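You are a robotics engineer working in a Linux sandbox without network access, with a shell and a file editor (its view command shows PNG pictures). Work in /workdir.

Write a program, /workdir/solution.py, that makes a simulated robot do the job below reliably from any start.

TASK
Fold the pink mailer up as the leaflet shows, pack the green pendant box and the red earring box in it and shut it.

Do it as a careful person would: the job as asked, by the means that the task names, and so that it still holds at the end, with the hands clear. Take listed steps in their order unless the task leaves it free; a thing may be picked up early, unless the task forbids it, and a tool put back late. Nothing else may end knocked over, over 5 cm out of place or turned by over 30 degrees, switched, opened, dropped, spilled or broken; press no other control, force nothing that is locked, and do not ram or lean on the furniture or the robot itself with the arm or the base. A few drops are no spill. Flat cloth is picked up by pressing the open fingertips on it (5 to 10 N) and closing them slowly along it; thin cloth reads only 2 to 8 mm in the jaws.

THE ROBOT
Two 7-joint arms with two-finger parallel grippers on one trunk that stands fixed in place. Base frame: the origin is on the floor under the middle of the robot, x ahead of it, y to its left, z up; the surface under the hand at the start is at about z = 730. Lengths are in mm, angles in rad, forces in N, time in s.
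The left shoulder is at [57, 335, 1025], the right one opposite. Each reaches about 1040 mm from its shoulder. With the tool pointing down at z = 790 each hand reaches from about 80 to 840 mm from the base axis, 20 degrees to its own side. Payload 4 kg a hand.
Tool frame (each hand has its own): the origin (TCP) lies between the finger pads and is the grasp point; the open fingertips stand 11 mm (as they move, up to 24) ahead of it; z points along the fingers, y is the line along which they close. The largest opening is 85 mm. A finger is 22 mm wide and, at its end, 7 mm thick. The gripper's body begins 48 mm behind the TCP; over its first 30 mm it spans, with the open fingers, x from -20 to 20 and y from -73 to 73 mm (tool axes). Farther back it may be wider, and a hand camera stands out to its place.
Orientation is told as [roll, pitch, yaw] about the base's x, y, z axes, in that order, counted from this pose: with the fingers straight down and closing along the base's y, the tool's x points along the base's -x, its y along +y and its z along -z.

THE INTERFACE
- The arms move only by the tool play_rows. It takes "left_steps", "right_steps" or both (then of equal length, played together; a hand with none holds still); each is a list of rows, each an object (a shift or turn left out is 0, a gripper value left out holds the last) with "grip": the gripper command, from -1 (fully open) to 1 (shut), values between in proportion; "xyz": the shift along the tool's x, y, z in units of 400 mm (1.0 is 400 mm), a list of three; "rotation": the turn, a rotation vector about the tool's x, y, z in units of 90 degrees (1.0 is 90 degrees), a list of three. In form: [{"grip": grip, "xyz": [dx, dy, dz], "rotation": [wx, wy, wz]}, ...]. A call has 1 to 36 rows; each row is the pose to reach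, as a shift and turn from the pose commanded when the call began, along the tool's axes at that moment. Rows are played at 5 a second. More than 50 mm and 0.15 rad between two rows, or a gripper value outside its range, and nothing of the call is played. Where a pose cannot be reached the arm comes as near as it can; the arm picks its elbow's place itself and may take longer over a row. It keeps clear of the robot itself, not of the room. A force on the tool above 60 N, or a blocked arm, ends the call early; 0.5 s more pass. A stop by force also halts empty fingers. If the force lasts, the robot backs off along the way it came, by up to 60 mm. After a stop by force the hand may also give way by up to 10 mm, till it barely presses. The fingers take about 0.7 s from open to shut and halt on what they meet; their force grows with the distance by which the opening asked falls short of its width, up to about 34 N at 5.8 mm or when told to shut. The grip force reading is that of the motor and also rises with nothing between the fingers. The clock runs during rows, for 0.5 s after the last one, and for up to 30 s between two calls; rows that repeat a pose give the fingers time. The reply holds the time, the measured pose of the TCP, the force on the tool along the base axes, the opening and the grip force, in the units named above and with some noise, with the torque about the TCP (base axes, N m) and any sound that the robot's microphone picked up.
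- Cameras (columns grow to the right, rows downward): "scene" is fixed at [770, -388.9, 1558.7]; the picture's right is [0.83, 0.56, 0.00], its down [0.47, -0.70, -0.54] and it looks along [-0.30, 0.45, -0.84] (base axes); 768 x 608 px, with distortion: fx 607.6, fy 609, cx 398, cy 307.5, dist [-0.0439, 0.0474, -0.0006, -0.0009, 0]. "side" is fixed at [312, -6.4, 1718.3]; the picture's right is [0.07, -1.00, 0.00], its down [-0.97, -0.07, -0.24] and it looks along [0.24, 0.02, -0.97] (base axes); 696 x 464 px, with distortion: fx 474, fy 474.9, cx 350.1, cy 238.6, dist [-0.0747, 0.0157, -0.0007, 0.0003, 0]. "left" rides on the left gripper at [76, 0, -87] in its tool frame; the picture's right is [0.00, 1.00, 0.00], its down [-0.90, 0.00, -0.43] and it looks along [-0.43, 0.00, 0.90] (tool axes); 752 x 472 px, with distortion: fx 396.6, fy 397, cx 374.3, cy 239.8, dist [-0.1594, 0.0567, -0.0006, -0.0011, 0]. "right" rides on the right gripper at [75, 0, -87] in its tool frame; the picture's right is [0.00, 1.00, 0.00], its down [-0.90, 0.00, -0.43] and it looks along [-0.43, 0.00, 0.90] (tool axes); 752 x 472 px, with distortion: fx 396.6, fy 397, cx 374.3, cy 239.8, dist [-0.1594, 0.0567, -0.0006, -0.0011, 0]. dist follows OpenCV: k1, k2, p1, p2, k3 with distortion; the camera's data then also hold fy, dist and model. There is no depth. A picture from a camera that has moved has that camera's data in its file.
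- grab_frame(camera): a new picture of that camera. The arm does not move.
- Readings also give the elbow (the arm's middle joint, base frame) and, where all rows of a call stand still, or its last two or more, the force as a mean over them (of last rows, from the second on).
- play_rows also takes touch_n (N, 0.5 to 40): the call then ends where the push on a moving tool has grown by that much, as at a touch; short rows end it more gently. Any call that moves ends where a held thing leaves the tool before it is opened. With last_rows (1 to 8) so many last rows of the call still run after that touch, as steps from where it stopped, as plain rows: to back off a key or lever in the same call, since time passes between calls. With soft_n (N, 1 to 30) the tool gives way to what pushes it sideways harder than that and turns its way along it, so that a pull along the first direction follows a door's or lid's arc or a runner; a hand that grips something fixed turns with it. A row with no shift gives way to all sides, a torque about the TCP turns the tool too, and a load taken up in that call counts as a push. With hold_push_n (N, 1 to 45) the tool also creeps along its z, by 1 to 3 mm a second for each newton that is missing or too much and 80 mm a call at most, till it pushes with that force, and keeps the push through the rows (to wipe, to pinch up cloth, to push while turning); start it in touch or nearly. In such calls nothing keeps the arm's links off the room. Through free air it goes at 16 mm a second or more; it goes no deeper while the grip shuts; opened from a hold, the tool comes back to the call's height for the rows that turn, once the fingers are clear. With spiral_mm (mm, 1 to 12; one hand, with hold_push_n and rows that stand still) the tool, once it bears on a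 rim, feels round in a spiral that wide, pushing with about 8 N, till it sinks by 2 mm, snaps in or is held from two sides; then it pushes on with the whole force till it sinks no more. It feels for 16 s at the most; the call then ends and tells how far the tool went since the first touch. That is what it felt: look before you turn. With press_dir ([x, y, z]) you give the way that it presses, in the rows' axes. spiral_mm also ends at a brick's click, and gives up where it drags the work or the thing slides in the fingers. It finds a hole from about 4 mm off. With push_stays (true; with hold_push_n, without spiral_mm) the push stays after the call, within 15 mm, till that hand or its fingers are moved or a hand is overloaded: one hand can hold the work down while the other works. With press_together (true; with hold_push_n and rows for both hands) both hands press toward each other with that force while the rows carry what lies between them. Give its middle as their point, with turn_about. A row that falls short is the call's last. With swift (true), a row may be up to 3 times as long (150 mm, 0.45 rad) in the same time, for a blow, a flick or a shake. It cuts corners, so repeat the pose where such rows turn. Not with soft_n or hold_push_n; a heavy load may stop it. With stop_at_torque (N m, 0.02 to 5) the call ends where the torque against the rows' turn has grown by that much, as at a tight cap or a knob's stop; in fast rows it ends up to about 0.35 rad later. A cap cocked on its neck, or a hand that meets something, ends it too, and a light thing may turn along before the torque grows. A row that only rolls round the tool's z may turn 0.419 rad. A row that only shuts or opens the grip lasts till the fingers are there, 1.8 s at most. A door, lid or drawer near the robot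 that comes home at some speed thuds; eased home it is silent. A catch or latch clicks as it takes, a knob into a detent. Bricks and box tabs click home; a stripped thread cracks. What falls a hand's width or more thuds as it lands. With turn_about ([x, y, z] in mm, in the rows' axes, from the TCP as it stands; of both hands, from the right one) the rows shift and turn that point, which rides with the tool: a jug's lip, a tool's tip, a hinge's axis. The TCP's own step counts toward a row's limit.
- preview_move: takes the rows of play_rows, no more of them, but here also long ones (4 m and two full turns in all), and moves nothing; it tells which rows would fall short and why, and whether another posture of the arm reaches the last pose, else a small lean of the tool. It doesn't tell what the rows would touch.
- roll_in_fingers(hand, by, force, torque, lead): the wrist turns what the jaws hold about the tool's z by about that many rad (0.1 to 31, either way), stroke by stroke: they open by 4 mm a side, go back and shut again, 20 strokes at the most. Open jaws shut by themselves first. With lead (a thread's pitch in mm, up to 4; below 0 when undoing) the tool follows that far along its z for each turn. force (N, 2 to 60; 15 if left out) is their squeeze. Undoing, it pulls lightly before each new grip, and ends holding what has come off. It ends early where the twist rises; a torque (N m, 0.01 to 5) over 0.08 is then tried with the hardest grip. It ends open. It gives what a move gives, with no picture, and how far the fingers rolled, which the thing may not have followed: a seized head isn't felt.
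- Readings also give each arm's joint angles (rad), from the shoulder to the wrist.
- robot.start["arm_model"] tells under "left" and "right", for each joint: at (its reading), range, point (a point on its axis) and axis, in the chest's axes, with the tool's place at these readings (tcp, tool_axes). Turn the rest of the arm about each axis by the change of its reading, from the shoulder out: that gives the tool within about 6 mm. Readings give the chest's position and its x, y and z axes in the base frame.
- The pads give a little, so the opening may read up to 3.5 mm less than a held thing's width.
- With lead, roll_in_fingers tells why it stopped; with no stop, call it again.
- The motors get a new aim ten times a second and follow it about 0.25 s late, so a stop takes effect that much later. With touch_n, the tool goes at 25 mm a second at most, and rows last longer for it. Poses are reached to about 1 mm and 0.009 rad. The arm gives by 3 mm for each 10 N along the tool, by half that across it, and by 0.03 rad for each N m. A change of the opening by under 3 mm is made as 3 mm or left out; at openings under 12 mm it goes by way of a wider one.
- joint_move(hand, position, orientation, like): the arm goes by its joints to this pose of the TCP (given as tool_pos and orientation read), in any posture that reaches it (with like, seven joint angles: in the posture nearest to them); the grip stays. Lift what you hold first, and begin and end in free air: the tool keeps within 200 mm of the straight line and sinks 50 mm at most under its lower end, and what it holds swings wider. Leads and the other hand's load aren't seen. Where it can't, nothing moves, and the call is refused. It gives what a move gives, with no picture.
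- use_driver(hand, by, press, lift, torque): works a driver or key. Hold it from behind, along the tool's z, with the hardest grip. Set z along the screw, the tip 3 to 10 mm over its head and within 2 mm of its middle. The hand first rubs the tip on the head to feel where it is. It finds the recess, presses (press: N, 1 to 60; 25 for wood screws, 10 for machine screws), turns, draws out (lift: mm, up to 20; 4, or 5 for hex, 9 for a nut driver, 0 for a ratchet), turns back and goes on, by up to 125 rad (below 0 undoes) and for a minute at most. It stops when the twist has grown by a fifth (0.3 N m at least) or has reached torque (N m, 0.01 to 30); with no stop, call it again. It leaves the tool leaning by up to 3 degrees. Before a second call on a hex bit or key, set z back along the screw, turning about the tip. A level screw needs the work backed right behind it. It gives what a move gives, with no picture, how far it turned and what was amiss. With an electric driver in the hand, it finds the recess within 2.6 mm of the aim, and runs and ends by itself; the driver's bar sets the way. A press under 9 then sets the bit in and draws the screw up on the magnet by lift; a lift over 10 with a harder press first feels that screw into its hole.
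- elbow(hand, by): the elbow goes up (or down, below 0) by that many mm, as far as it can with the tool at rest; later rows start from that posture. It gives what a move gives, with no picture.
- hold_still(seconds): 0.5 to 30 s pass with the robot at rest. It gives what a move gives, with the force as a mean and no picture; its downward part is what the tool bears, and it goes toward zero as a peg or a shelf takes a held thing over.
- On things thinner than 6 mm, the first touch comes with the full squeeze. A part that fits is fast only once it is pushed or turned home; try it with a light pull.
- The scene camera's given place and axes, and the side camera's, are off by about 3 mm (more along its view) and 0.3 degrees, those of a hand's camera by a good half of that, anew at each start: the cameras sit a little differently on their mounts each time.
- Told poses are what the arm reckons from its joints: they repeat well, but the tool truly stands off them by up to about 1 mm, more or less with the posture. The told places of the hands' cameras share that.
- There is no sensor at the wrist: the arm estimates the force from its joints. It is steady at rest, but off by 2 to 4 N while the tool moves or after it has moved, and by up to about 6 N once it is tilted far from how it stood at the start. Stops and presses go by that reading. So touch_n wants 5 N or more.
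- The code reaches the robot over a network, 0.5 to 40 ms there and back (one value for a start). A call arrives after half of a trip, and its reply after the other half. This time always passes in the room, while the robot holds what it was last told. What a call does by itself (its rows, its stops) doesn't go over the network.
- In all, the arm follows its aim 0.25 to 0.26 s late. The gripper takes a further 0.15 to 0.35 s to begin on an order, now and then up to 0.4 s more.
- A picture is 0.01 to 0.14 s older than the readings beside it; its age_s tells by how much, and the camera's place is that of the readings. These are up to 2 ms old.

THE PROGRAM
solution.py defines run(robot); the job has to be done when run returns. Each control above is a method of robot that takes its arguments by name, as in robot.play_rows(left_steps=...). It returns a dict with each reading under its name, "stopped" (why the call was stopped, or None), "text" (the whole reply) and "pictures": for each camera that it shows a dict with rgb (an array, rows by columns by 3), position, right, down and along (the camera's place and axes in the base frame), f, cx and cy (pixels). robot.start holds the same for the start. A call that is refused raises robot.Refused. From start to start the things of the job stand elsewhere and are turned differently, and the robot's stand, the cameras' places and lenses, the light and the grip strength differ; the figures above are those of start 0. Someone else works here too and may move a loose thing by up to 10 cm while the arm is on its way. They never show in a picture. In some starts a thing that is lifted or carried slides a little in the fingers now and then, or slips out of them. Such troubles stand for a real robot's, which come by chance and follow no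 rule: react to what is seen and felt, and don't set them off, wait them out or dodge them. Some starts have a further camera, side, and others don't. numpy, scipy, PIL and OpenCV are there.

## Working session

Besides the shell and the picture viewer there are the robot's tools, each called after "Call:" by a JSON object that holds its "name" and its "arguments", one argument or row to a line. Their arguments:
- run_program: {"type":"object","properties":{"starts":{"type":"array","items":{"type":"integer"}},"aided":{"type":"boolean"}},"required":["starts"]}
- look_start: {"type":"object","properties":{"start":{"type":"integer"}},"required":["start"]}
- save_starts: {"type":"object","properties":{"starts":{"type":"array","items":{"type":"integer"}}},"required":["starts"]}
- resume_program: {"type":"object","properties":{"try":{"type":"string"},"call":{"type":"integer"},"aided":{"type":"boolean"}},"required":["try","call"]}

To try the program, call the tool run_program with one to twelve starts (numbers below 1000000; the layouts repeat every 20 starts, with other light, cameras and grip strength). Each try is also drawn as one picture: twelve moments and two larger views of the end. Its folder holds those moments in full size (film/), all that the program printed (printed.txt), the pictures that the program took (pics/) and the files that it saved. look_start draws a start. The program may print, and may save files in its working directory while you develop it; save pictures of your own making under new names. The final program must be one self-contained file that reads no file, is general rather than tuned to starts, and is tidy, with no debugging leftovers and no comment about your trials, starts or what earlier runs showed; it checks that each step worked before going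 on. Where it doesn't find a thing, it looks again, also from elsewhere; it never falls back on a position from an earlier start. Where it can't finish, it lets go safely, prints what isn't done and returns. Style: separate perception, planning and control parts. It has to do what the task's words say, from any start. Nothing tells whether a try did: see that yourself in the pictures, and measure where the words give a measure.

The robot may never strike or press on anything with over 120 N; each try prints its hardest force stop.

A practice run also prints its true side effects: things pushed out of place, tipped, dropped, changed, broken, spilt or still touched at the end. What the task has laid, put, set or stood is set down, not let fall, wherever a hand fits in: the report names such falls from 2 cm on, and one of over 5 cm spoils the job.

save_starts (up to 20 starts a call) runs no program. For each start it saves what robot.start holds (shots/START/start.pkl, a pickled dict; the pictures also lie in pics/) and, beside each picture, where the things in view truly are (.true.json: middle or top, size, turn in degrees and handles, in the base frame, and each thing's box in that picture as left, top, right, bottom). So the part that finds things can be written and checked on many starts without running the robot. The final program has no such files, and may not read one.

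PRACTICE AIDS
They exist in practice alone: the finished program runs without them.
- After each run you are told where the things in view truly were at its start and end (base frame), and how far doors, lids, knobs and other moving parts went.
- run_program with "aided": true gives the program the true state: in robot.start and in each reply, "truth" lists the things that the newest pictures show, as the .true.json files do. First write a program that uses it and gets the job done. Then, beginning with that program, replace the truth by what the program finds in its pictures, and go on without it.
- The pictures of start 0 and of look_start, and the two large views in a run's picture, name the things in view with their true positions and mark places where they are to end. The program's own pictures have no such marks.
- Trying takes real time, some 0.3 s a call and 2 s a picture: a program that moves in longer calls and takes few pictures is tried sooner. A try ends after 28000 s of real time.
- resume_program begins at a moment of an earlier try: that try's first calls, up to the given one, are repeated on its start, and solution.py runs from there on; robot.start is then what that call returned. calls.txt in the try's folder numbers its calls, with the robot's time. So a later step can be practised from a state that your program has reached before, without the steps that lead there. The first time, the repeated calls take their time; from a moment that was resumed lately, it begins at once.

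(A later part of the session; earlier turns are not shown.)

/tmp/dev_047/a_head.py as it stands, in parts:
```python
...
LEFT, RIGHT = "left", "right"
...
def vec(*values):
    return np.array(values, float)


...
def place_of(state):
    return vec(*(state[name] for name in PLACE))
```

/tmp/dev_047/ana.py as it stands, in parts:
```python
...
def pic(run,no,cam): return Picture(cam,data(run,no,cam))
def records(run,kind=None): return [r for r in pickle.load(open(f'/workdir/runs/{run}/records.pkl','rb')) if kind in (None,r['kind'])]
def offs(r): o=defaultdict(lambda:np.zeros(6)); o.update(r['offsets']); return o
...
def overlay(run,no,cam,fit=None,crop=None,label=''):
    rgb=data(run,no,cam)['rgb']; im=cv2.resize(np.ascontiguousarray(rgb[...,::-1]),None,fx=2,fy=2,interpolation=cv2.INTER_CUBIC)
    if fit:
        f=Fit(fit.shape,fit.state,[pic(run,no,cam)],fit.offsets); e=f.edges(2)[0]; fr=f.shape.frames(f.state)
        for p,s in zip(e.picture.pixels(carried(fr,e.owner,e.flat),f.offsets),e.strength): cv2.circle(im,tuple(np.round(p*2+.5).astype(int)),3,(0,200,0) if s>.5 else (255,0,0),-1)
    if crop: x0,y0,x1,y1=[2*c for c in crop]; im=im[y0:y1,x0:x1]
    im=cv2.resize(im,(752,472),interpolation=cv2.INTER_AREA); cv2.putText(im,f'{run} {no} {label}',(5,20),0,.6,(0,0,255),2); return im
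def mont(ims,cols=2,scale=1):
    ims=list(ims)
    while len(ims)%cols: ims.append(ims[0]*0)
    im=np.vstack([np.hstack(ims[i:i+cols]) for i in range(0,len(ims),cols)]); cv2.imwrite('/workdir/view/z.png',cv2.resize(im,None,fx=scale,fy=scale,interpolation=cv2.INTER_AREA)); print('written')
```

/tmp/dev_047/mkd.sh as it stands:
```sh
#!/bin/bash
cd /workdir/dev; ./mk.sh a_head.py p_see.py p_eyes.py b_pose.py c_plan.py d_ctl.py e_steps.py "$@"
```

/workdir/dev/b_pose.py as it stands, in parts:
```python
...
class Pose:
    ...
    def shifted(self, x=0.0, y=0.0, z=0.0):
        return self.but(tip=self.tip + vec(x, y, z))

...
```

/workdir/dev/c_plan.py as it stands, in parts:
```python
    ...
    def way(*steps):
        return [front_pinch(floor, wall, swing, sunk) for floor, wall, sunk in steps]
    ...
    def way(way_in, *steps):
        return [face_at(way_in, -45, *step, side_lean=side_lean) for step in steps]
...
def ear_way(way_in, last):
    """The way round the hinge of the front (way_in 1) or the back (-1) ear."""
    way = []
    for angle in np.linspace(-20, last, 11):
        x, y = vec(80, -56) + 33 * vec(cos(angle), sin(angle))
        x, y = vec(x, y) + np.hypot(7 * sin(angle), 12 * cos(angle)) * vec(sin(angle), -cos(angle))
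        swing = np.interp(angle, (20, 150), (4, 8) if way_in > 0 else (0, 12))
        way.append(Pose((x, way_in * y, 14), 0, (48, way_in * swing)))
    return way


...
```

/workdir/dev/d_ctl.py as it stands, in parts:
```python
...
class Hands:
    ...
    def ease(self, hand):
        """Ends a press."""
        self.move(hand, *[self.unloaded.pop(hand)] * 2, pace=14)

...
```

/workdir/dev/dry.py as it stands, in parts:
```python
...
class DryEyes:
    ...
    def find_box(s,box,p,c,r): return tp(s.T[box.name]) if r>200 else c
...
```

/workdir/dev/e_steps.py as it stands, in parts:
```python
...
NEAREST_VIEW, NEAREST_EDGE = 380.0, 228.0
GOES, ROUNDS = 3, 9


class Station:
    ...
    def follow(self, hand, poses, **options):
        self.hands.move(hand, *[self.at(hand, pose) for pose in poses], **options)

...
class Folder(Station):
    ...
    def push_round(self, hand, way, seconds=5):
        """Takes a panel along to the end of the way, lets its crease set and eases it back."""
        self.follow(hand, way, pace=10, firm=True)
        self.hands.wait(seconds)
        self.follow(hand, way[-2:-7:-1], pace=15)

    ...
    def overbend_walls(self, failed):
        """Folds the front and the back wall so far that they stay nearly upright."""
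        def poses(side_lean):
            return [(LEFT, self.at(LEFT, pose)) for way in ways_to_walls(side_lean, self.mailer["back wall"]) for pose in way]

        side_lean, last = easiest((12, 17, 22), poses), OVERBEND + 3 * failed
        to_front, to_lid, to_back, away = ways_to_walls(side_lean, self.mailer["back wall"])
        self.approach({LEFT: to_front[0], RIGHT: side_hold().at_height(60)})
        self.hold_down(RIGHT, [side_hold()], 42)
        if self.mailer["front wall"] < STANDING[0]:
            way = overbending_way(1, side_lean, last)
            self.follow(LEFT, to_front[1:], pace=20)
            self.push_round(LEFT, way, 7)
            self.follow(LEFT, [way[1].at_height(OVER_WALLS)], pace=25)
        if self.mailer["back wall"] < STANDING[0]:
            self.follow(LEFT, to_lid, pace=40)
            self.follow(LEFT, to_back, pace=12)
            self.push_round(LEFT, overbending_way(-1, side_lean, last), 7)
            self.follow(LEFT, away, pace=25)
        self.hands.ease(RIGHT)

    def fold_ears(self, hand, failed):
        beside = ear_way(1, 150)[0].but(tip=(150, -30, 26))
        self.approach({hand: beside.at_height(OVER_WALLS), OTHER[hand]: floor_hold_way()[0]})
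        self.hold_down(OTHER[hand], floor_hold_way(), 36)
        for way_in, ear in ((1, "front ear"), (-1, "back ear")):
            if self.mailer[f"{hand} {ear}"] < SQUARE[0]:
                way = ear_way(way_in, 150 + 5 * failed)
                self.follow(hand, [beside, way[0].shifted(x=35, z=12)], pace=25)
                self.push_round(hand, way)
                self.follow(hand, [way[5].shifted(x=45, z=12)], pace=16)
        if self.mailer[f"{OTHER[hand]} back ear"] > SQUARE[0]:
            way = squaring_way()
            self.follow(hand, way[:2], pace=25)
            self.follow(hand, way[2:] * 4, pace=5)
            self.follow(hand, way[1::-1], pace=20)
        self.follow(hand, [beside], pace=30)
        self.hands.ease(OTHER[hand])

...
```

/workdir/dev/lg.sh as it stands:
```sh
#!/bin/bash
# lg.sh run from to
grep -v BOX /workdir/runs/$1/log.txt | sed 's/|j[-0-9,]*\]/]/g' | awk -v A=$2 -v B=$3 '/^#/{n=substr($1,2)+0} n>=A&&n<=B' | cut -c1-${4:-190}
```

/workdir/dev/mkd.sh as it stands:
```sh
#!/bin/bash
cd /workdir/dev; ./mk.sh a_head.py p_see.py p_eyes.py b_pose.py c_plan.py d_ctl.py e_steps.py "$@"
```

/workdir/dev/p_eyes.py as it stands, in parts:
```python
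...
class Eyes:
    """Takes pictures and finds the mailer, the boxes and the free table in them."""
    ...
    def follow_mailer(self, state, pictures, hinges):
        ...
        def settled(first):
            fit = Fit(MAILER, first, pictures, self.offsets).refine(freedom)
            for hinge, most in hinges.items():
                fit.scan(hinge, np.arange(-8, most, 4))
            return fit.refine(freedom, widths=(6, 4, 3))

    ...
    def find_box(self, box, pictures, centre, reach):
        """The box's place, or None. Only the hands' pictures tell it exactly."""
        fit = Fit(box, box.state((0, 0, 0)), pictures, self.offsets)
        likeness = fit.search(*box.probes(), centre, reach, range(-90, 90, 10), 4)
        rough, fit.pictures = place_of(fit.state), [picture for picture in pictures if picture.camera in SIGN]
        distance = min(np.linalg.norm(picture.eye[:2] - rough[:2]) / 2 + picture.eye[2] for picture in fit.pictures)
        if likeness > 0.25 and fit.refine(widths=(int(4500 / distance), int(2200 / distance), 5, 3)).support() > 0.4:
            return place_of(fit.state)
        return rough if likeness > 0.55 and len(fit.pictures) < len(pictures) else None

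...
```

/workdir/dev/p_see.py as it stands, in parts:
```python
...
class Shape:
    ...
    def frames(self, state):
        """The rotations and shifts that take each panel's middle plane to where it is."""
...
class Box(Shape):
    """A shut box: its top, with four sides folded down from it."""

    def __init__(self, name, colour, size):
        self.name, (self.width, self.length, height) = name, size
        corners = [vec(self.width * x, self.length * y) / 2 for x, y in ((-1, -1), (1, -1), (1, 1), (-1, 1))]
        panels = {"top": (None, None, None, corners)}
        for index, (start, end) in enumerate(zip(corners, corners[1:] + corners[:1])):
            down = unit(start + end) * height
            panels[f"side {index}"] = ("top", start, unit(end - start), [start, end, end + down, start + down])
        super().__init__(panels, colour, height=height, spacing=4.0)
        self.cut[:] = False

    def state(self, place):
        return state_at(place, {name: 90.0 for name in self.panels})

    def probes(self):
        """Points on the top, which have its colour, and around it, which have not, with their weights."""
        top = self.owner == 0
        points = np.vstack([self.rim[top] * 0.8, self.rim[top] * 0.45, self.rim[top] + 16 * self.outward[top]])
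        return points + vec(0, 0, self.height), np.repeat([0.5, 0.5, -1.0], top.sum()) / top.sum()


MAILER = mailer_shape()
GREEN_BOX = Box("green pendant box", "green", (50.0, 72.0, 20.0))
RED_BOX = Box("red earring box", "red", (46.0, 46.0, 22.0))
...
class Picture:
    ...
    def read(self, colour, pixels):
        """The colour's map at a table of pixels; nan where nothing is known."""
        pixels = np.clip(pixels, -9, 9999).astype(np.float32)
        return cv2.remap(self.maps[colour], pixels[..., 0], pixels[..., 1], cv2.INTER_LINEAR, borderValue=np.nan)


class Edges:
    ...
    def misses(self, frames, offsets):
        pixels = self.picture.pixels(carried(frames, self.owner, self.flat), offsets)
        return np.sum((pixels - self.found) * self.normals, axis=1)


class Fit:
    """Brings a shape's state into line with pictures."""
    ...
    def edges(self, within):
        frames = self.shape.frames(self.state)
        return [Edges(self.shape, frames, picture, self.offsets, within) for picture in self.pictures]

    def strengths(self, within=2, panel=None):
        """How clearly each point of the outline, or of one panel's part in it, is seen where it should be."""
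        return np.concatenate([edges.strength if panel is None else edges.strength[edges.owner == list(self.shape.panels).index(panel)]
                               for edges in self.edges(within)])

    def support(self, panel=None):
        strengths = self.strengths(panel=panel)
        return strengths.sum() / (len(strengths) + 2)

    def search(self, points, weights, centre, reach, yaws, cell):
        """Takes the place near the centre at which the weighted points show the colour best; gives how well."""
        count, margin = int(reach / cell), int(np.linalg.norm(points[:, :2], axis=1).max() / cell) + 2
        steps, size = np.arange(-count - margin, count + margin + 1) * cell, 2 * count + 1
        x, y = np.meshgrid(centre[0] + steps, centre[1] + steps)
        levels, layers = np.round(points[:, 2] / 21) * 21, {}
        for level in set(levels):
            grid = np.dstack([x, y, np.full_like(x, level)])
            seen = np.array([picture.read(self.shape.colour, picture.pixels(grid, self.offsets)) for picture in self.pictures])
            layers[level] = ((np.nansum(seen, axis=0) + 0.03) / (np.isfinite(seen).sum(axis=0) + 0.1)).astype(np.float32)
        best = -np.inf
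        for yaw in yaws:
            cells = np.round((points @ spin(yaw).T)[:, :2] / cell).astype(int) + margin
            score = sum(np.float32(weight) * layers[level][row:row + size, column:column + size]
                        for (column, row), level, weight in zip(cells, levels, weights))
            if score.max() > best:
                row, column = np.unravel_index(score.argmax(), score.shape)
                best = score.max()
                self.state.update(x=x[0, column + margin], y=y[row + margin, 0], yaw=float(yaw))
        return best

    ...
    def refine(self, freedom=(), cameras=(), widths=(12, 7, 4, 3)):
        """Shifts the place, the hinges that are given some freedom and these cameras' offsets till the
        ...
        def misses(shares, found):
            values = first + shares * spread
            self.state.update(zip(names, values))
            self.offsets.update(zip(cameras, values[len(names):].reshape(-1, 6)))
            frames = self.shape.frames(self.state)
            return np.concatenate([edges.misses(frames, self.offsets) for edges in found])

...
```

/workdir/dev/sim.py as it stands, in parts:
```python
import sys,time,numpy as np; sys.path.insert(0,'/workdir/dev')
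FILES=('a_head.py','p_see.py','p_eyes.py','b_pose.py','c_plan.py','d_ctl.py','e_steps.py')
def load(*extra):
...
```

```bash
cd /workdir/runs; for r in 048_start4 048_start5; do echo $r; sed 's/|j[-0-9,]*\]/]/g' $r/log.txt | awk '/raising the back/{exit} {print}' | cut -c1-170 | grep -v "raise_front\|CONFIRM" | head -75; done
```

```text
048_start4
#1 t4 survey:1606/turn_to L[-116,8,323|1,-1,0|w85] R[712,312,244|0,-0,2|w85]  @p-232,383,-16 @g-4,606,-9 z10 @r1,485,-5 z11
#2 t8 survey:1606/views L[-129,-27,293|0,0,2|w85] R[116,43,293|0,-2,0|w85] 
#5 t12 survey:1606/views L[-129,-26,292|1,0,3|w85] R[116,43,292|-0,-2,0|w85] 
  CAL 0.3,0.2,0.3 ['-0.96,-0.35,-2.01,0.03,-0.07,-0.02', '-1.06,0.60,-1.18,-0.01,-0.09,-0.00']
  BOX gre 0.7,-0.8,-1.5
  BOX red -2.9,-1.7,-0.5
A [-218.  380.    0.] B [-218.  422.    0.]
===== raising the front wall
#8 t14 park:1409/turn_to L[-234,-52,269|1,-0,1|w85] R[238,43,270|-1,-1,0|w85] 
#9 t16 park:1409/pick R[207,117,130|0,-1,1|w66] 
  BOX red None
#11 t17 park:1409/back_out L[-234,-52,269|1,-1,1|w85] 
#12 t18 park:1409/back_out L[-234,-52,269|1,-1,1|w85] 
#13 t19 park:1409/back_out R[206,117,130|-0,-1,1|w66] 
#14 t20 park:1409/back_out R[213,94,196|-1,0,1|w66] 
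#15 t24 park:1409/views L[-115,-58,292|-1,-1,0|w85] R[129,12,293|-0,-2,0|w85] 
  BOX red -2.3,-2.3,4.8
#18 t24 withdraw:1121/back_out L[-115,-58,292|-1,-1,1|w85] 
#19 t25 withdraw:1121/back_out L[-115,-58,292|-1,-1,1|w85] 
#20 t26 withdraw:1121/back_out R[129,12,293|-0,-1,1|w85] 
#21 t27 withdraw:1121/back_out R[129,12,293|-0,-1,1|w85] 
#22 t29 look:1080/views L[-95,-125,292|1,0,0|w85] R[129,12,292|0,-1,1|w85] 
  LOOK err 0.9,-0.3,0.2 sup 0.98  0.1s
  BOX gre -0.6,0.4,-0.3
  BOX red -2.8,-2.3,3.0
#25 t31 park:1409/turn_to L[-234,-50,269|2,-0,0|w85] R[239,43,270|-0,-1,1|w85] 
#26 t34 park:1409/pick R[206,116,129|0,0,0|w65] 
  BOX red None
#28 t34 park:1409/back_out L[-234,-51,269|1,-1,1|w85] 
#29 t36 park:1409/back_out L[-234,-51,269|1,-1,1|w85] 
#30 t36 park:1409/back_out R[206,116,129|0,0,-0|w65] 
#31 t38 park:1409/back_out R[213,93,195|-0,-0,0|w65] 
#32 t41 park:1409/views L[-115,-58,292|0,-1,0|w85] R[129,11,293|-0,-1,1|w85] 
  BOX red -2.6,-2.4,4.2
#35 t42 withdraw:1121/back_out L[-115,-58,292|0,-1,-0|w85] 
#36 t43 withdraw:1121/back_out L[-115,-58,292|0,-1,-0|w85] 
#37 t44 withdraw:1121/back_out R[129,12,293|-0,-1,1|w85] 
#38 t45 withdraw:1121/back_out R[129,12,293|-0,-1,1|w85] 
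#39 t46 look:1080/views L[-95,-126,292|2,0,3|w85] R[129,11,293|-0,-1,0|w85] 
  LOOK err 0.8,-0.5,0.2 sup 0.98  0.1s
  BOX gre -0.9,0.4,-0.1
  BOX red -3.1,-2.9,1.7
#42 t48 park:1409/turn_to L[-234,-51,270|-0,-1,-0|w85] R[239,43,271|-1,-1,0|w85] 
#43 t51 park:1409/pick R[206,115,130|-0,-0,1|w66] 
  BOX red -1.9,-1.3,0.2
#45 t52 park:1409/pick R[190,159,58|1,-1,2|w66] 
  BOX red 1.7,-1.2,-0.3
#47 t55 park:1409/pick R[199,161,7|0,-1,2|w46] 
#48 t56 park:1409/pick R[198,162,55|0,-0,-0|w46] 
#49 t59 park:1410 R[244,335,54|-1,-1,0|w46]  @r95,635,90 z58
#50 t60 park:1411/set_down R[244,334,21|-0,0,0|w46] 
#51 t61 park:1411/set_down R[244,334,7|0,-1,2|w46]  STOP stopped in row 1 (right hand): the force on the tool changed by as much as 
#52 t64 park:1411/set_down R[245,328,93|0,-0,-0|w52] 
#53 t66 park:1413 R[240,44,270|-0,-0,-0|w85] 
#54 t69 look:1080/views L[-95,-125,292|0,-1,0|w85] R[131,12,293|0,-1,-0|w85] 
  LOOK err 1.0,-0.6,0.1 sup 0.98  0.1s
  BOX gre -0.6,-0.1,-0.4
  BOX red 1.1,-3.6,-8.3
#75 t104 look:1080/views L[-95,-126,293|1,-1,1|w85] R[129,10,292|-0,-1,-0|w85] 
  LOOK err 1.6,-1.1,0.3 sup 0.98 front=63/63 0.2s
  BOX gre -0.6,0.1,-0.4
  BOX red -4.0,0.0,-10.0
048_start5
#1 t4 survey:1606/turn_to L[-358,47,255|0,-3,-2|w85] R[210,232,287|0,1,-1|w85]  @p-219,342,-27 @g44,581,26 z10 @r37,498,2 z11
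#2 t6 survey:1606/views L[-122,-46,292|-1,-0,-2|w85] R[105,69,292|1,1,-1|w85] 
#5 t9 survey:1606/views L[-122,-47,292|-1,-1,0|w85] R[105,69,292|-0,1,-1|w85] 
  CAL -1.1,-0.0,-0.0 ['0.18,0.24,-2.26,-0.00,0.00,-0.07', '-0.61,-0.43,-0.56,0.04,-0.06,0.06']
  BOX gre -2.5,-0.5,2.7
  BOX red -2.1,-2.5,-0.9
A [-176.  380.    0.] B [-176.  422.    0.]
===== raising the front wall
#8 t11 park:1409/turn_to L[-240,-59,270|1,-1,-4|w85] R[224,87,271|2,0,0|w85] 
#9 t14 park:1409/pick R[177,213,129|2,0,0|w66] 
  BOX red -1.8,1.9,0.8
#11 t15 park:1409/pick R[157,252,57|0,-0,-0|w66] 
  BOX red None
#13 t16 park:1409/back_out L[-240,-59,270|-0,-1,-2|w85] 
#14 t17 park:1409/back_out L[-240,-59,270|-0,-1,-2|w85] 
#15 t18 park:1409/back_out R[157,252,57|0,-0,0|w66] 
#16 t20 park:1409/back_out R[160,247,127|2,1,-2|w66] 
#17 t22 park:1409/views L[-120,-45,292|-1,-1,-1|w85] R[105,70,292|2,1,-1|w85] 
  BOX red -5.0,-3.2,2.0
#20 t23 withdraw:1121/back_out L[-121,-45,292|-1,-1,-1|w85] 
#21 t24 withdraw:1121/back_out L[-121,-45,292|-1,-1,-1|w85] 
#22 t25 withdraw:1121/back_out R[106,70,292|1,1,-0|w85] 
#23 t26 withdraw:1121/back_out R[106,70,292|1,1,-0|w85] 
#24 t27 look:1080/views L[-89,-108,292|-1,1,-2|w85] R[106,70,292|1,0,-1|w85] 
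  LOOK err -1.1,-0.3,0.1 sup 0.99  0.1s
  BOX gre -3.9,-4.2,-0.9
  BOX red -5.3,-3.4,-0.4
#27 t30 park:1409/turn_to L[-240,-59,270|1,1,-2|w85] R[224,87,270|2,1,-0|w85] 
#28 t32 park:1409/pick R[174,210,130|1,1,-0|w68] 
  BOX red -1.3,2.6,-0.7
#30 t34 park:1409/pick R[156,254,57|1,1,-1|w68] 
  BOX red None
#32 t34 park:1409/back_out L[-240,-59,270|2,1,-2|w85] 
#33 t35 park:1409/back_out L[-240,-59,270|2,1,-2|w85] 
#34 t36 park:1409/back_out R[157,253,57|0,1,-0|w68] 
#35 t38 park:1409/back_out R[160,248,128|0,1,-2|w68] 
#36 t40 park:1409/views L[-120,-45,292|-1,-2,-1|w85] R[106,70,292|1,1,-1|w85] 
  BOX red -4.8,-3.2,2.4
#39 t41 withdraw:1121/back_out L[-120,-45,292|-1,-2,-1|w85] 
#40 t42 withdraw:1121/back_out L[-120,-45,292|-1,-2,-1|w85] 
#41 t43 withdraw:1121/back_out R[106,70,292|2,-0,-2|w85] 
#42 t44 withdraw:1121/back_out R[106,70,292|2,-0,-2|w85] 
#43 t46 look:1080/views L[-89,-108,292|-1,-1,-1|w85] R[106,69,292|2,-1,-0|w85] 
  LOOK err -1.1,-0.3,0.0 sup 0.99  0.1s
  BOX gre -4.2,-4.3,-0.6
  BOX red -5.5,-3.3,-0.3
#46 t48 park:1409/turn_to L[-240,-59,270|-1,-0,-1|w85] R[224,86,270|1,-1,0|w85] 
#47 t50 park:1409/pick R[173,211,130|2,1,-1|w68] 
  BOX red -1.8,2.8,0.1
#49 t52 park:1409/pick R[157,253,56|1,1,-2|w68] 
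  BOX red None
#51 t53 park:1409/back_out L[-240,-59,270|0,0,-1|w85] 
#52 t54 park:1409/back_out L[-240,-59,270|0,0,-1|w85] 
#53 t54 park:1409/back_out R[156,253,57|2,1,-2|w68] 
#54 t56 park:1409/back_out R[159,248,126|1,1,-2|w68] 
#55 t59 park:1409/views L[-120,-45,292|-1,0,0|w85] R[105,70,291|-1,-0,-1|w85] 
  BOX red -5.7,-3.7,2.0
#58 t60 withdraw:1121/back_out L[-120,-44,293|-1,-0,2|w85] 
#59 t61 withdraw:1121/back_out L[-120,-44,293|-1,-0,2|w85] 
#60 t62 withdraw:1121/back_out R[106,69,291|2,-0,-0|w85] 
#61 t63 withdraw:1121/back_out R[106,69,291|2,-0,-0|w85] 
#62 t64 look:1080/views L[-88,-108,292|-2,-0,-2|w85] R[106,70,291|1,-0,-0|w85] 
  LOOK err -1.1,-0.4,0.1 sup 0.99  0.1s
  BOX gre -4.0,-4.3,-0.8
  BOX red -5.5,-3.5,-0.3
#65 t66 park:1409/turn_to L[-241,-59,270|-1,-1,-2|w85] R[224,86,269|1,-1,0|w85] 
#66 t69 park:1409/pick R[174,210,129|0,1,0|w66] 
  BOX red -0.3,3.1,-0.3
#68 t70 park:1409/pick R[157,254,57|2,-0,-0|w66] 
  BOX red -0.6,2.6,-0.3
#70 t72 park:1409/pick R[156,257,6|2,1,-1|w45] 
#71 t74 park:1409/pick R[156,258,53|0,1,-1|w45] 
#72 t75 park:1410 R[193,391,53|1,2,-2|w45]  @r131,599,1 z58
#73 t76 park:1411/set_down R[194,389,21|0,1,-0|w45]  @r130,597,1 z26
#74 t78 park:1411/set_down R[193,391,6|2,1,3|w45]  @r130,599,1 z11
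```

```bash
cd /workdir/dev; cat > c5.py <<'E'
from ana import *
B={b.name:b for b in (GREEN_BOX,RED_BOX)}; ims=[]
for run in sys.argv[1:]:
    for r in records(run,'box'):
        if len(r['pics'])>1: continue
        box=B[r['box']]; P=[pic(run,*p) for p in r['pics']]
        class R: start={'pictures':{}}
        e=Eyes(R); e.offsets=offs(r); got=e.find_box(box,P,r['centre'],r['reach'])
        fit=Fit(box,box.state((0,0,0)),P,e.offsets); like=fit.search(*box.probes(),r['centre'],r['reach'],range(-90,90,10),4); T=r['boxes'][box.name]; rough=place_of(fit.state)-T
        print(run,r['n'],box.name[:3],f'like {like:.2f}',np.round(rough),None if got is None else np.round(got-T,1))
        if got is None:
            f=Fit(box,box.state(T),P,e.offsets); im=overlay(run,*r['pics'][0],f,label=f'{f.support():.2f}'); m=P[0].maps[box.colour]; ims+=[im,cv2.cvtColor(np.nan_to_num(m*255,nan=100).astype(np.uint8),8)]
if ims: mont(ims[:8],2,.7)
E
python3 c5.py 048_start{4,5,10}
```

```text
048_start4 10 red like 0.74 [-3.  2. -5.] None
048_start4 27 red like 0.75 [ 1.  2. -5.] None
048_start4 44 red like 0.76 [-3. -3.  5.] [-1.9 -1.3  0.2]
048_start4 46 red like 0.76 [-2. -1. -5.] [ 1.7 -1.2 -0.3]
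048_start5 10 red like 0.75 [-2. -2.  8.] [-1.8  1.9  0.8]
048_start5 12 red like 0.76 [-2. -6. -2.] None
048_start5 29 red like 0.73 [-1. -3. -2.] [-1.3  2.6 -0.7]
048_start5 31 red like 0.79 [-1. -5. -2.] None
048_start5 48 red like 0.75 [-2. -3. -2.] [-1.8  2.8  0.1]
048_start5 50 red like 0.77 [ -2.  -5. -92.] None
048_start5 67 red like 0.76 [-2. -4. -2.] [-0.3  3.1 -0.3]
048_start5 69 red like 0.79 [-0. -5. -2.] [-0.6  2.6 -0.3]
048_start10 10 red like 0.74 [ 1. -1. -4.] [-0.8 -1.4 -0.6]
048_start10 12 red like 0.75 [-5.  3. -4.] None
048_start10 29 red like 0.75 [ 2. -1. -4.] [-0.4  2.7 -0.3]
048_start10 31 red like 0.76 [-4. -1. -4.] [2.9 0.7 0. ]
written
```

View /workdir/view/z.png

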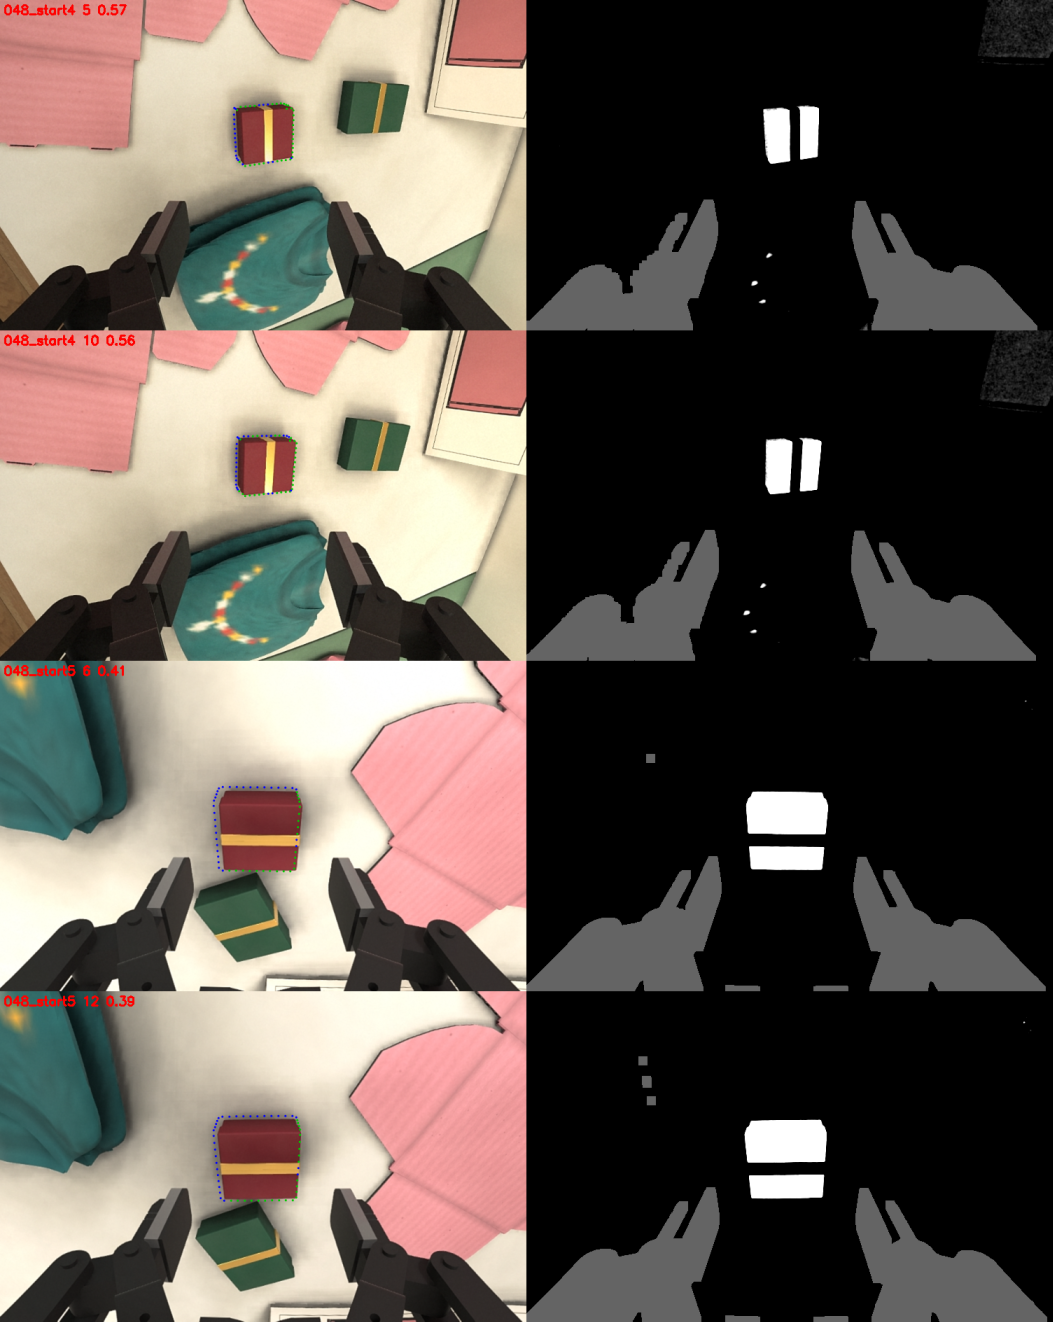

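```bash
cd /workdir/dev; cat > c6.py <<'E'
from ana import *
import itertools
B={b.name:b for b in (GREEN_BOX,RED_BOX)}; D={n:[] for n in B}
for run in sys.argv[1:]:
    for r in records(run,'box'):
        if len(r['pics'])==1 and len(D[r['box']])<12: D[r['box']].append(([pic(run,*p) for p in r['pics']],offs(r),r['boxes'][r['box']]))
for n,L in D.items():
    b=B[n]; res=[]
    for dw,dl,dh in itertools.product((0,-1,-2,-3),(0,-1,-2,-3),(0,-1,-2)):
        if b is RED_BOX and abs(dw-dl)>1: continue
        m=Box(n,b.colour,(b.width+dw,b.length+dl,b.height+dh)); s=[];e=[]
        for P,o,T in L:
            f=Fit(m,m.state(T),P,o).refine(widths=(14,10,6,4)); fr=m.frames(f.state); E=f.edges(8)[0]; k=E.strength>.5; s.append(np.median(np.abs(E.misses(fr,o)[k]))); e.append(np.abs(place_of(f.state)-T)[:2].max())
        res.append((round(np.mean(s),2),dw,dl,dh,round(np.mean(e),1)))
    print(n,len(L),sorted(res)[:6])
E
python3 c6.py 048_start{11,6,4,5,10,0}; grep -o '"name": "\(red\|green\)[^}]*' /workdir/shots/{0,5}/pics/000_scene.true.json | cut -c1-300
```

```text
green pendant box 4 [(np.float64(0.22), 0, -1, -2, np.float64(2.7)), (np.float64(0.26), -1, -3, 0, np.float64(1.7)), (np.float64(0.3), -1, 0, 0, np.float64(3.1)), (np.float64(0.31), 0, -3, -2, np.float64(1.8)), (np.float64(0.32), -1, -2, 0, np.float64(1.9)), (np.float64(0.32), -1, -1, 0, np.float64(2.6))]
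red earring box 12 [(np.float64(0.62), -3, -3, -1, np.float64(1.6)), (np.float64(0.62), -1, -2, -2, np.float64(2.0)), (np.float64(0.64), -2, -3, -1, np.float64(1.7)), (np.float64(0.67), -2, -2, -2, np.float64(2.0)), (np.float64(0.75), -3, -2, -2, np.float64(1.8)), (np.float64(0.8), -2, -3, -2, np.float64(1.9))]
/workdir/shots/0/pics/000_scene.true.json:"name": "green pendant box", "centre": [685.0, -175.0, 740.0], "size": [50.0, 72.0, 20.0], "yaw": -107.0, "tilt": 0, "foot_top_z": [730.0, 750.0], "box": [400, 461, 463, 528]
/workdir/shots/0/pics/000_scene.true.json:"name": "red earring box", "centre": [548.0, -150.0, 741.0], "size": [46.0, 46.0, 22.0], "yaw": -92.0, "tilt": 0, "foot_top_z": [730.0, 752.0], "box": [336, 402, 381, 448]
/workdir/shots/5/pics/000_scene.true.json:"name": "green pendant box", "centre": [581.0, -44.0, 740.0], "size": [50.0, 72.0, 20.0], "yaw": -64.0, "tilt": 0, "foot_top_z": [730.0, 750.0], "box": [353, 234, 397, 263]
/workdir/shots/5/pics/000_scene.true.json:"name": "red earring box", "centre": [498.0, -37.0, 741.0], "size": [46.0, 46.0, 22.0], "yaw": -88.0, "tilt": 0, "foot_top_z": [730.0, 752.0], "box": [399, 249, 436, 282]
```

```bash
cd /workdir/dev; python3 - <<'E'
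s=open('p_see.py').read()
s=s.replace('''    """A shut box: its top, with four sides folded down from it."""

    def __init__(self, name, colour, size):
        self.name, (self.width, self.length, height) = name, size
        corners = [vec(self.width * x, self.length * y) / 2 for x, y in ((-1, -1), (1, -1), (1, 1), (-1, 1))]
''','''    """A shut box: its top, with four sides folded down from it. Its colour ends a little short of its edges."""

    def __init__(self, name, colour, size):
        self.name, self.width, self.length, height = name, *size[:2], size[2] - 1
        corners = [vec(self.width - 2, self.length - 2) * corner / 2 for corner in ((-1, -1), (1, -1), (1, 1), (-1, 1))]
''')
s=s.replace('''    def strengths(self, within=2, panel=None):
        """How clearly each point of the outline, or of one panel's part in it, is seen where it should be."""
        return np.concatenate([edges.strength if panel is None else edges.strength[edges.owner == list(self.shape.panels).index(panel)]
                               for edges in self.edges(within)])

    def support(self, panel=None):
        strengths = self.strengths(panel=panel)
''','''    def strengths(self, within=2):
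        """How clearly each point of the outline is seen within so many pixels of where it should be."""
        return np.concatenate([edges.strength for edges in self.edges(within)])

    def support(self, within=2):
        strengths = self.strengths(within)
''')
open('p_see.py','w').write(s)
s=open('p_eyes.py').read()
s=s.replace("widths=(int(4500 / distance), int(2200 / distance), 5, 3)).support() > 0.4:","widths=(int(4500 / distance), int(2200 / distance), 7, 5)).support(4) > 0.4:")
s=s.replace("np.arange(-8, most, 4)","np.arange(-32, most, 4)")
open('p_eyes.py','w').write(s)
s=open('c_plan.py').read()
s=s.replace("for angle in np.linspace(-20, last, 11):\n        x, y = vec(80, -56)","for angle in np.linspace(-50, last, 13):\n        x, y = vec(80, -56)")
open('c_plan.py','w').write(s)
E
grep -n "panel=" *.py | head; python3 c5.py 048_start{4,5,10,11,6} | awk '{print $1,$2,$3,$5,$(NF-2),$(NF-1),$NF}'; ./lg.sh 048_start0 100 150
```

```text
048_start4 10 red 0.75 [0.1 1.3 1.1]
048_start4 27 red 0.75 0.4 1.2 -0.7]
048_start4 44 red 0.76 [-0. 1. -0.6]
048_start4 46 red 0.76 0.5 -0.1 0.3]
048_start5 10 red 0.76 0.7 0. ]
048_start5 12 red 0.75 1.5 0. ]
048_start5 29 red 0.76 0.2 -26. -89.8]
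048_start5 31 red 0.76 [-1.3 1.3 -0.2]
048_start5 48 red 0.76 0.2 -25.3 -89.7]
048_start5 50 red 0.76 [-0.7 0.6 0.1]
048_start5 67 red 0.75 [-1.2 1.9 0.1]
048_start5 69 red 0.76 1.3 -0. ]
048_start10 10 red 0.74 1. 0.8 -0.4]
048_start10 12 red 0.76 1.8 0.2 -0.3]
048_start10 29 red 0.75 0.9 1. -0.5]
048_start10 31 red 0.76 1.7 -0.4 -0.5]
048_start11 10 red 0.73 0.5 2.3 -1.2]
048_start11 12 red 0.74 0. 1. ]
048_start11 14 red 0.67 [-0.2 2.2 0.5]
048_start11 16 red 0.74 [0.2 1.5 0.3]
048_start11 42 gre 0.81 1.8 0. ]
048_start11 44 gre 0.82 [0.2 1.9 0.1]
048_start6 10 red 0.76 [1.6 1. 1.2]
048_start6 12 red 0.76 1.8 0.5 -0.7]
048_start6 38 gre 0.81 [-0.3 2.6 -0.5]
048_start6 40 gre 0.82 0.2 2.4 -0.1]
#102 t194 fold_ears:1261 L[-35,-9,5|-2,-4,39|w0] R[143,-80,26|0,1,-2|w0] 
#103 t199 fold_ears:1262/push_round L[-34,-10,5|-9,2,35|w0] R[64,-37,14|1,1,-0|w0] back=83 front=76 RFE=152 @p-71,415,1
#104 t204 fold_ears:1262/wait L[-34,-10,5|-9,2,35|w0] R[64,-37,14|1,1,-0|w0] 
#105 t206 fold_ears:1262/push_round L[-33,-10,5|-9,2,36|w0] R[108,-38,14|-0,1,-1|w0] RFE=88
#106 t207 fold_ears:1263 L[-33,-10,5|-9,2,36|w0] R[153,-39,26|0,0,-1|w0] 
#107 t209 fold_ears:1261 L[-33,-10,5|-8,2,35|w0] R[151,68,26|0,1,-1|w0] 
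#108 t213 fold_ears:1262/push_round L[-33,-11,5|-9,2,35|w0] R[65,21,13|0,-1,-0|w0] back=80 RBE=127
#109 t218 fold_ears:1262/wait L[-33,-11,5|-8,2,35|w0] R[66,22,14|1,-0,-1|w0] 
#110 t221 fold_ears:1262/push_round L[-33,-11,5|-8,2,35|w0] R[110,20,14|0,-0,1|w0] RBE=73
#111 t223 fold_ears:1263 L[-33,-11,5|-8,2,35|w0] R[154,19,25|-1,2,-0|w0] 
#112 t224 fold_ears:1269 L[-34,-11,5|-8,2,35|w0] R[157,-41,26|0,0,-2|w0] 
#113 t225 fold_ears:1270/ease L[-30,-13,6|-1,2,0|w0]  @p-68,414,1
#114 t231 look:1080/views L[-123,-97,292|-1,-1,-0|w85] R[132,-31,291|0,0,0|w85] 
  LOOK err 0.7,-1.5,0.0 sup 0.87 RFE=90/88 RBE=75/73 front=86/76 0.3s
===== folding the left ears in
#117 t237 fold_ears:1256/turn_to L[-149,-32,100|-2,-2,-2|w0] R[37,-26,99|-1,1,-0|w0] 
  CONFIRM False err 0.7,-1.5,0.0 n261 m0.97
#120 t239 fold_ears:1257/hold_down R[36,-8,6|1,-1,0|w0] 
#121 t240 fold_ears:1257/press R[37,-8,5|2,-2,27|w0] 
#122 t241 fold_ears:1257/press R[36,-8,5|4,-4,36|w0] 
#123 t242 fold_ears:1257/press R[37,-8,5|0,-2,36|w0] 
  CONFIRM False err 0.7,-1.5,0.0 n189 m0.93
#126 t244 fold_ears:1261 L[-141,-80,26|1,1,1|w0] R[37,-8,5|0,-2,36|w0] 
#127 t248 fold_ears:1262/push_round L[-56,-33,15|-1,3,-1|w0] R[37,-9,5|1,-1,36|w0] front=82 LFE=-24
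#128 t254 fold_ears:1262/wait L[-57,-33,15|-1,3,-1|w0] R[37,-9,5|1,-1,36|w0] 
#129 t256 fold_ears:1262/push_round L[-101,-33,15|1,-1,-1|w0] R[37,-9,5|1,-1,36|w0] 
#130 t257 fold_ears:1263 L[-145,-33,27|1,-2,0|w0] R[37,-9,5|1,-1,36|w0] 
#131 t258 fold_ears:1261 L[-142,75,27|-2,-1,-4|w0] R[37,-9,5|1,-1,37|w0] 
#132 t263 fold_ears:1262/push_round L[-57,26,14|-1,-4,-2|w0] R[37,-9,5|1,-0,36|w0] LBE=-22
#133 t268 fold_ears:1262/wait L[-57,26,14|-1,-4,-2|w0] R[37,-9,5|2,-0,36|w0] 
#134 t270 fold_ears:1262/push_round L[-101,26,15|0,-1,-2|w0] R[37,-9,5|2,-0,36|w0] 
#135 t271 fold_ears:1263 L[-147,26,27|2,-1,-3|w0] R[37,-9,5|2,-0,36|w0] 
#136 t273 fold_ears:1266 L[-70,91,40|0,-2,-2|w0] R[37,-9,5|2,-1,36|w0] 
#137 t275 fold_ears:1267 L[-70,64,42|1,7,1|w0] R[37,-8,5|2,-1,36|w0] back=93 LBE=-15 lid=-2
#138 t277 fold_ears:1268 L[-154,91,30|0,1,-2|w0] R[37,-8,5|2,-0,36|w0] back=86
#139 t280 fold_ears:1269 L[-149,-32,26|-0,-2,-1|w0] R[37,-8,5|1,-0,36|w0] 
#140 t281 fold_ears:1270/ease R[37,-9,6|1,0,-0|w0] 
#141 t287 look:1080/views L[-128,-94,292|-1,-1,-2|w85] R[128,-27,292|-1,1,-1|w85] 
  LOOK err 1.5,-1.4,0.3 sup 0.92 LFE=-8/-24 LBE=-16/-16 front=73/82 0.3s
#144 t293 fold_ears:1256/turn_to L[-148,-33,100|-1,-0,-0|w0] R[37,-25,100|-1,0,-1|w0] 
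  CONFIRM False err 1.5,-1.4,0.3 n252 m0.99
#147 t295 fold_ears:1257/hold_down R[38,-7,6|-0,-0,-1|w0] 
#148 t296 fold_ears:1257/press R[38,-8,5|3,-3,27|w0] 
#149 t297 fold_ears:1257/press R[38,-8,5|1,-3,33|w0] 
  CONFIRM False err 1.5,-1.4,0.3 n177 m0.92
```

```bash
cd /workdir/dev; for s in 0 4 8 10 11 18; do echo 047 $s; grep "fold_ears.*push_round" ../runs/047_start$s/log.txt | sed 's/|j[-0-9,]*\]/]/g; s/fold_ears:[0-9]*.push_round//' | head -8 | cut -c1-130; done; cat > c7.py <<'E'
from ana import *
run='048_start5'; r=[r for r in records(run,'box') if r['n']==29][0]; box=RED_BOX; P=[pic(run,*p) for p in r['pics']]; T=r['boxes'][box.name]
fit=Fit(box,box.state((0,0,0)),P,offs(r)); like=fit.search(*box.probes(),r['centre'],r['reach'],range(-90,90,10),4); print(like,place_of(fit.state)-T)
for w in (19,9,7,5): fit.refine(widths=(w,)); print(w,place_of(fit.state)-T,fit.support(4))
E
python3 c7.py
```

```text
047 0
#101 t196  L[-34,-9,5|-1,-1,29|w0] R[59,-30,13|-1,2,0|w0] front=78 RFE=148
#103 t203  L[-34,-9,5|-1,-0,29|w0] R[104,-29,13|1,0,-1|w0] RFE=87
#106 t211  L[-34,-9,5|-1,-0,28|w0] R[59,29,14|1,-1,1|w0] back=78 RBE=144
#108 t218  L[-34,-9,5|-1,-1,29|w0] R[104,30,13|0,1,-1|w0] back=76 RBE=83
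#124 t242  L[-56,-32,14|-2,1,0|w0] R[38,-9,5|2,-1,28|w0] LFE=152
#126 t249  L[-100,-32,14|1,-2,-2|w0] R[38,-9,5|2,-1,28|w0] LFE=88
#129 t257  L[-56,29,14|-3,-2,0|w0] R[38,-9,5|2,-1,28|w0] LBE=147
#131 t264  L[-100,29,14|1,-0,-3|w0] R[38,-9,5|2,-1,28|w0] LBE=85
047 4
047 8
047 10
#109 t212  L[-39,-11,5|-2,-4,34|w0] R[56,-32,14|-2,2,1|w0] front=78 RFE=153
#111 t219  L[-39,-11,5|-3,-4,34|w0] R[100,-32,14|-2,-0,0|w0] front=76 RFE=89
#114 t227  L[-39,-11,5|-0,-5,34|w0] R[55,26,13|1,0,0|w0] back=72 RBE=143 RW=86
#116 t234  L[-39,-11,5|0,-4,34|w0] R[100,27,14|-1,-1,0|w0] RBE=83 RW=48
#133 t260  L[-58,-30,15|-6,-0,1|w0] R[36,-7,5|-1,0,29|w0] front=79 LFE=147
#135 t267  L[-102,-29,14|-2,-1,1|w0] R[36,-7,5|-1,0,29|w0] LFE=86
#138 t275  L[-59,31,14|-3,-3,1|w0] R[36,-7,5|-1,0,29|w0] back=75 LBE=147 RW=46
#140 t282  L[-103,30,15|-2,-1,1|w0] R[36,-7,5|-1,0,29|w0] LBE=86
047 11
047 18
#102 t193  L[-37,-9,5|2,-0,28|w0] R[56,-30,14|1,1,2|w0] front=79 RFE=150
#104 t200  L[-37,-9,5|1,-0,29|w0] R[102,-30,14|2,-1,2|w0] front=78 RFE=87
#107 t208  L[-37,-9,5|2,0,28|w0] R[56,30,14|-1,-0,2|w0] back=75 RBE=148
#109 t216  L[-37,-9,5|2,0,28|w0] R[100,29,14|0,-2,1|w0] RBE=86
#125 t241  L[-58,-32,15|-1,3,-3|w0] R[35,-9,5|0,-2,29|w0] LFE=151
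#127 t248  L[-103,-32,14|3,3,-1|w0] R[35,-9,5|1,-2,29|w0] LFE=87
#130 t256  L[-59,28,14|2,-1,-3|w0] R[34,-9,5|0,-2,29|w0] LBE=142
#132 t264  L[-102,27,14|2,3,-2|w0] R[34,-9,5|0,-2,29|w0] LBE=83
0.75956756 [ -1.32009371 -15.43558649 -92.        ]
19 [ -0.38017337 -26.40331941 -90.22878955] 0.44642857
9 [  0.23142092 -26.0502382  -89.69615769] 0.4506701
7 [  0.26212687 -26.05494799 -89.59700376] 0.44705275
5 [  0.25679362 -26.05570444 -89.61857335] 0.44890752
```

```bash
cd /workdir/dev; python3 - <<'E'
s=open('p_see.py').read()
s=s.replace('''        """Points on the top, which have its colour, and around it, which have not, with their weights."""
        top = self.owner == 0
        points = np.vstack([self.rim[top] * 0.8, self.rim[top] * 0.45, self.rim[top] + 16 * self.outward[top]])
        return points + vec(0, 0, self.height), np.repeat([0.5, 0.5, -1.0], top.sum()) / top.sum()
''','''        """Points of the foot and the top, which show its colour, and around it, which do not, with their weights."""
        rim, outward, up = self.rim[self.owner == 0], self.outward[self.owner == 0], vec(0, 0, self.height)
        points = np.vstack([rim * 0.9, rim * 0.9 + up, rim * 0.45 + up, rim + 16 * outward + up])
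        return points, np.repeat([0.25, 0.4, 0.35, -1.0], len(rim)) / len(rim)
''')
s=s.replace('''            layers[level] = ((np.nansum(seen, axis=0) + 0.03) / (np.isfinite(seen).sum(axis=0) + 0.1)).astype(np.float32)
''','''            mean = (np.nansum(seen, axis=0) + 0.03) / (np.isfinite(seen).sum(axis=0) + 0.1)
            layers[level] = ndimage.grey_closing(mean.astype(np.float32), int(16 / cell))
''')
open('p_see.py','w').write(s)
s=open('e_steps.py').read()
s=s.replace("way = ear_way(way_in, 150 + 5 * failed)","way = ear_way(way_in, 156 + 4 * failed)")
s=s.replace('''                self.push_round(hand, way)
                self.follow(hand, [way[5].shifted(x=45, z=12)], pace=16)''','''                self.push_round(hand, way)
                self.follow(hand, [way[-6].shifted(x=45, z=12)], pace=16)''')
s=s.replace('''            self.follow(LEFT, away, pace=25)
        self.hands.ease(RIGHT)
''','''            self.follow(LEFT, away, pace=25)
        self.hands.ease(RIGHT)
        self.mailer.update({ear: SPLAYED for ear in MAILER.panels if ear.endswith("ear")})
''')
s=s.replace("GOES, ROUNDS = 3, 9","GOES, ROUNDS = 3, 9\nSPLAYED = -14.0")
open('e_steps.py','w').write(s)
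E
cat c4.py; python3 c4.py 048_start{4,5,10,11,6,0} | cut -c1-220
```

```text
from ana import *
class R: start={'pictures':{}}
e=Eyes(R); E={}
for run in sys.argv[1:]:
    for r in records(run,'box'):
        P=[pic(run,k,c) for k,c in r['pics']]; e.offsets=offs(r); B=RED_BOX if 'red' in r['box'] else GREEN_BOX; got=e.find_box(B,P,r['centre'],r['reach']); T=r['boxes'][B.name]; per=90 if B is RED_BOX else 180; k=(B.name[:3],len(P))
        if got is None: E.setdefault(k,[]).append([np.nan]*2); continue
        d=(np.linalg.norm((got-T)[:2]),abs((got[2]-T[2]+per/2)%per-per/2)); E.setdefault(k,[]).append(d)
        if d[0]>(4 if len(P)==1 else 8): print(run[4:],r['n'],k,np.round(d),end='; ')
for k,v in E.items(): v=np.array(v); print('\n',k,len(v),'none',np.isnan(v[:,0]).sum(),np.nanpercentile(v,[50,90,100],axis=0).round(1).tolist(),end='')
start11 12 ('red', 1) [5. 1.]; 
 ('gre', 8) 6 none 0 [[1.4, 0.1], [2.6, 1.7], [2.9, 3.3]]
 ('red', 8) 6 none 0 [[1.5, 0.4], [1.8, 1.3], [1.9, 1.3]]
 ('red', 1) 24 none 0 [[1.6, 0.3], [2.4, 0.7], [5.4, 1.2]]
 ('red', 2) 60 none 0 [[3.1, 1.0], [6.4, 2.3], [7.0, 7.5]]
 ('gre', 2) 54 none 2 [[1.9, 0.3], [3.0, 0.7], [4.4, 6.6]]
 ('gre', 1) 4 none 0 [[2.2, 0.2], [2.5, 0.4], [2.6, 0.5]]
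```

```bash
cd /workdir/dev; sed -i 's/self.follow(hand, \[beside, way\[0\].shifted(x=35, z=12)\], pace=25)/self.follow(hand, [beside, way[0].shifted(x=52, y=18 * -way_in, z=12)], pace=25)/' e_steps.py; grep -n "beside, way" e_steps.py; ./mkd.sh dev_log.py
```

```text
258:                self.follow(hand, [beside, way[0].shifted(x=52, y=18 * -way_in, z=12)], pace=25)
ok
```

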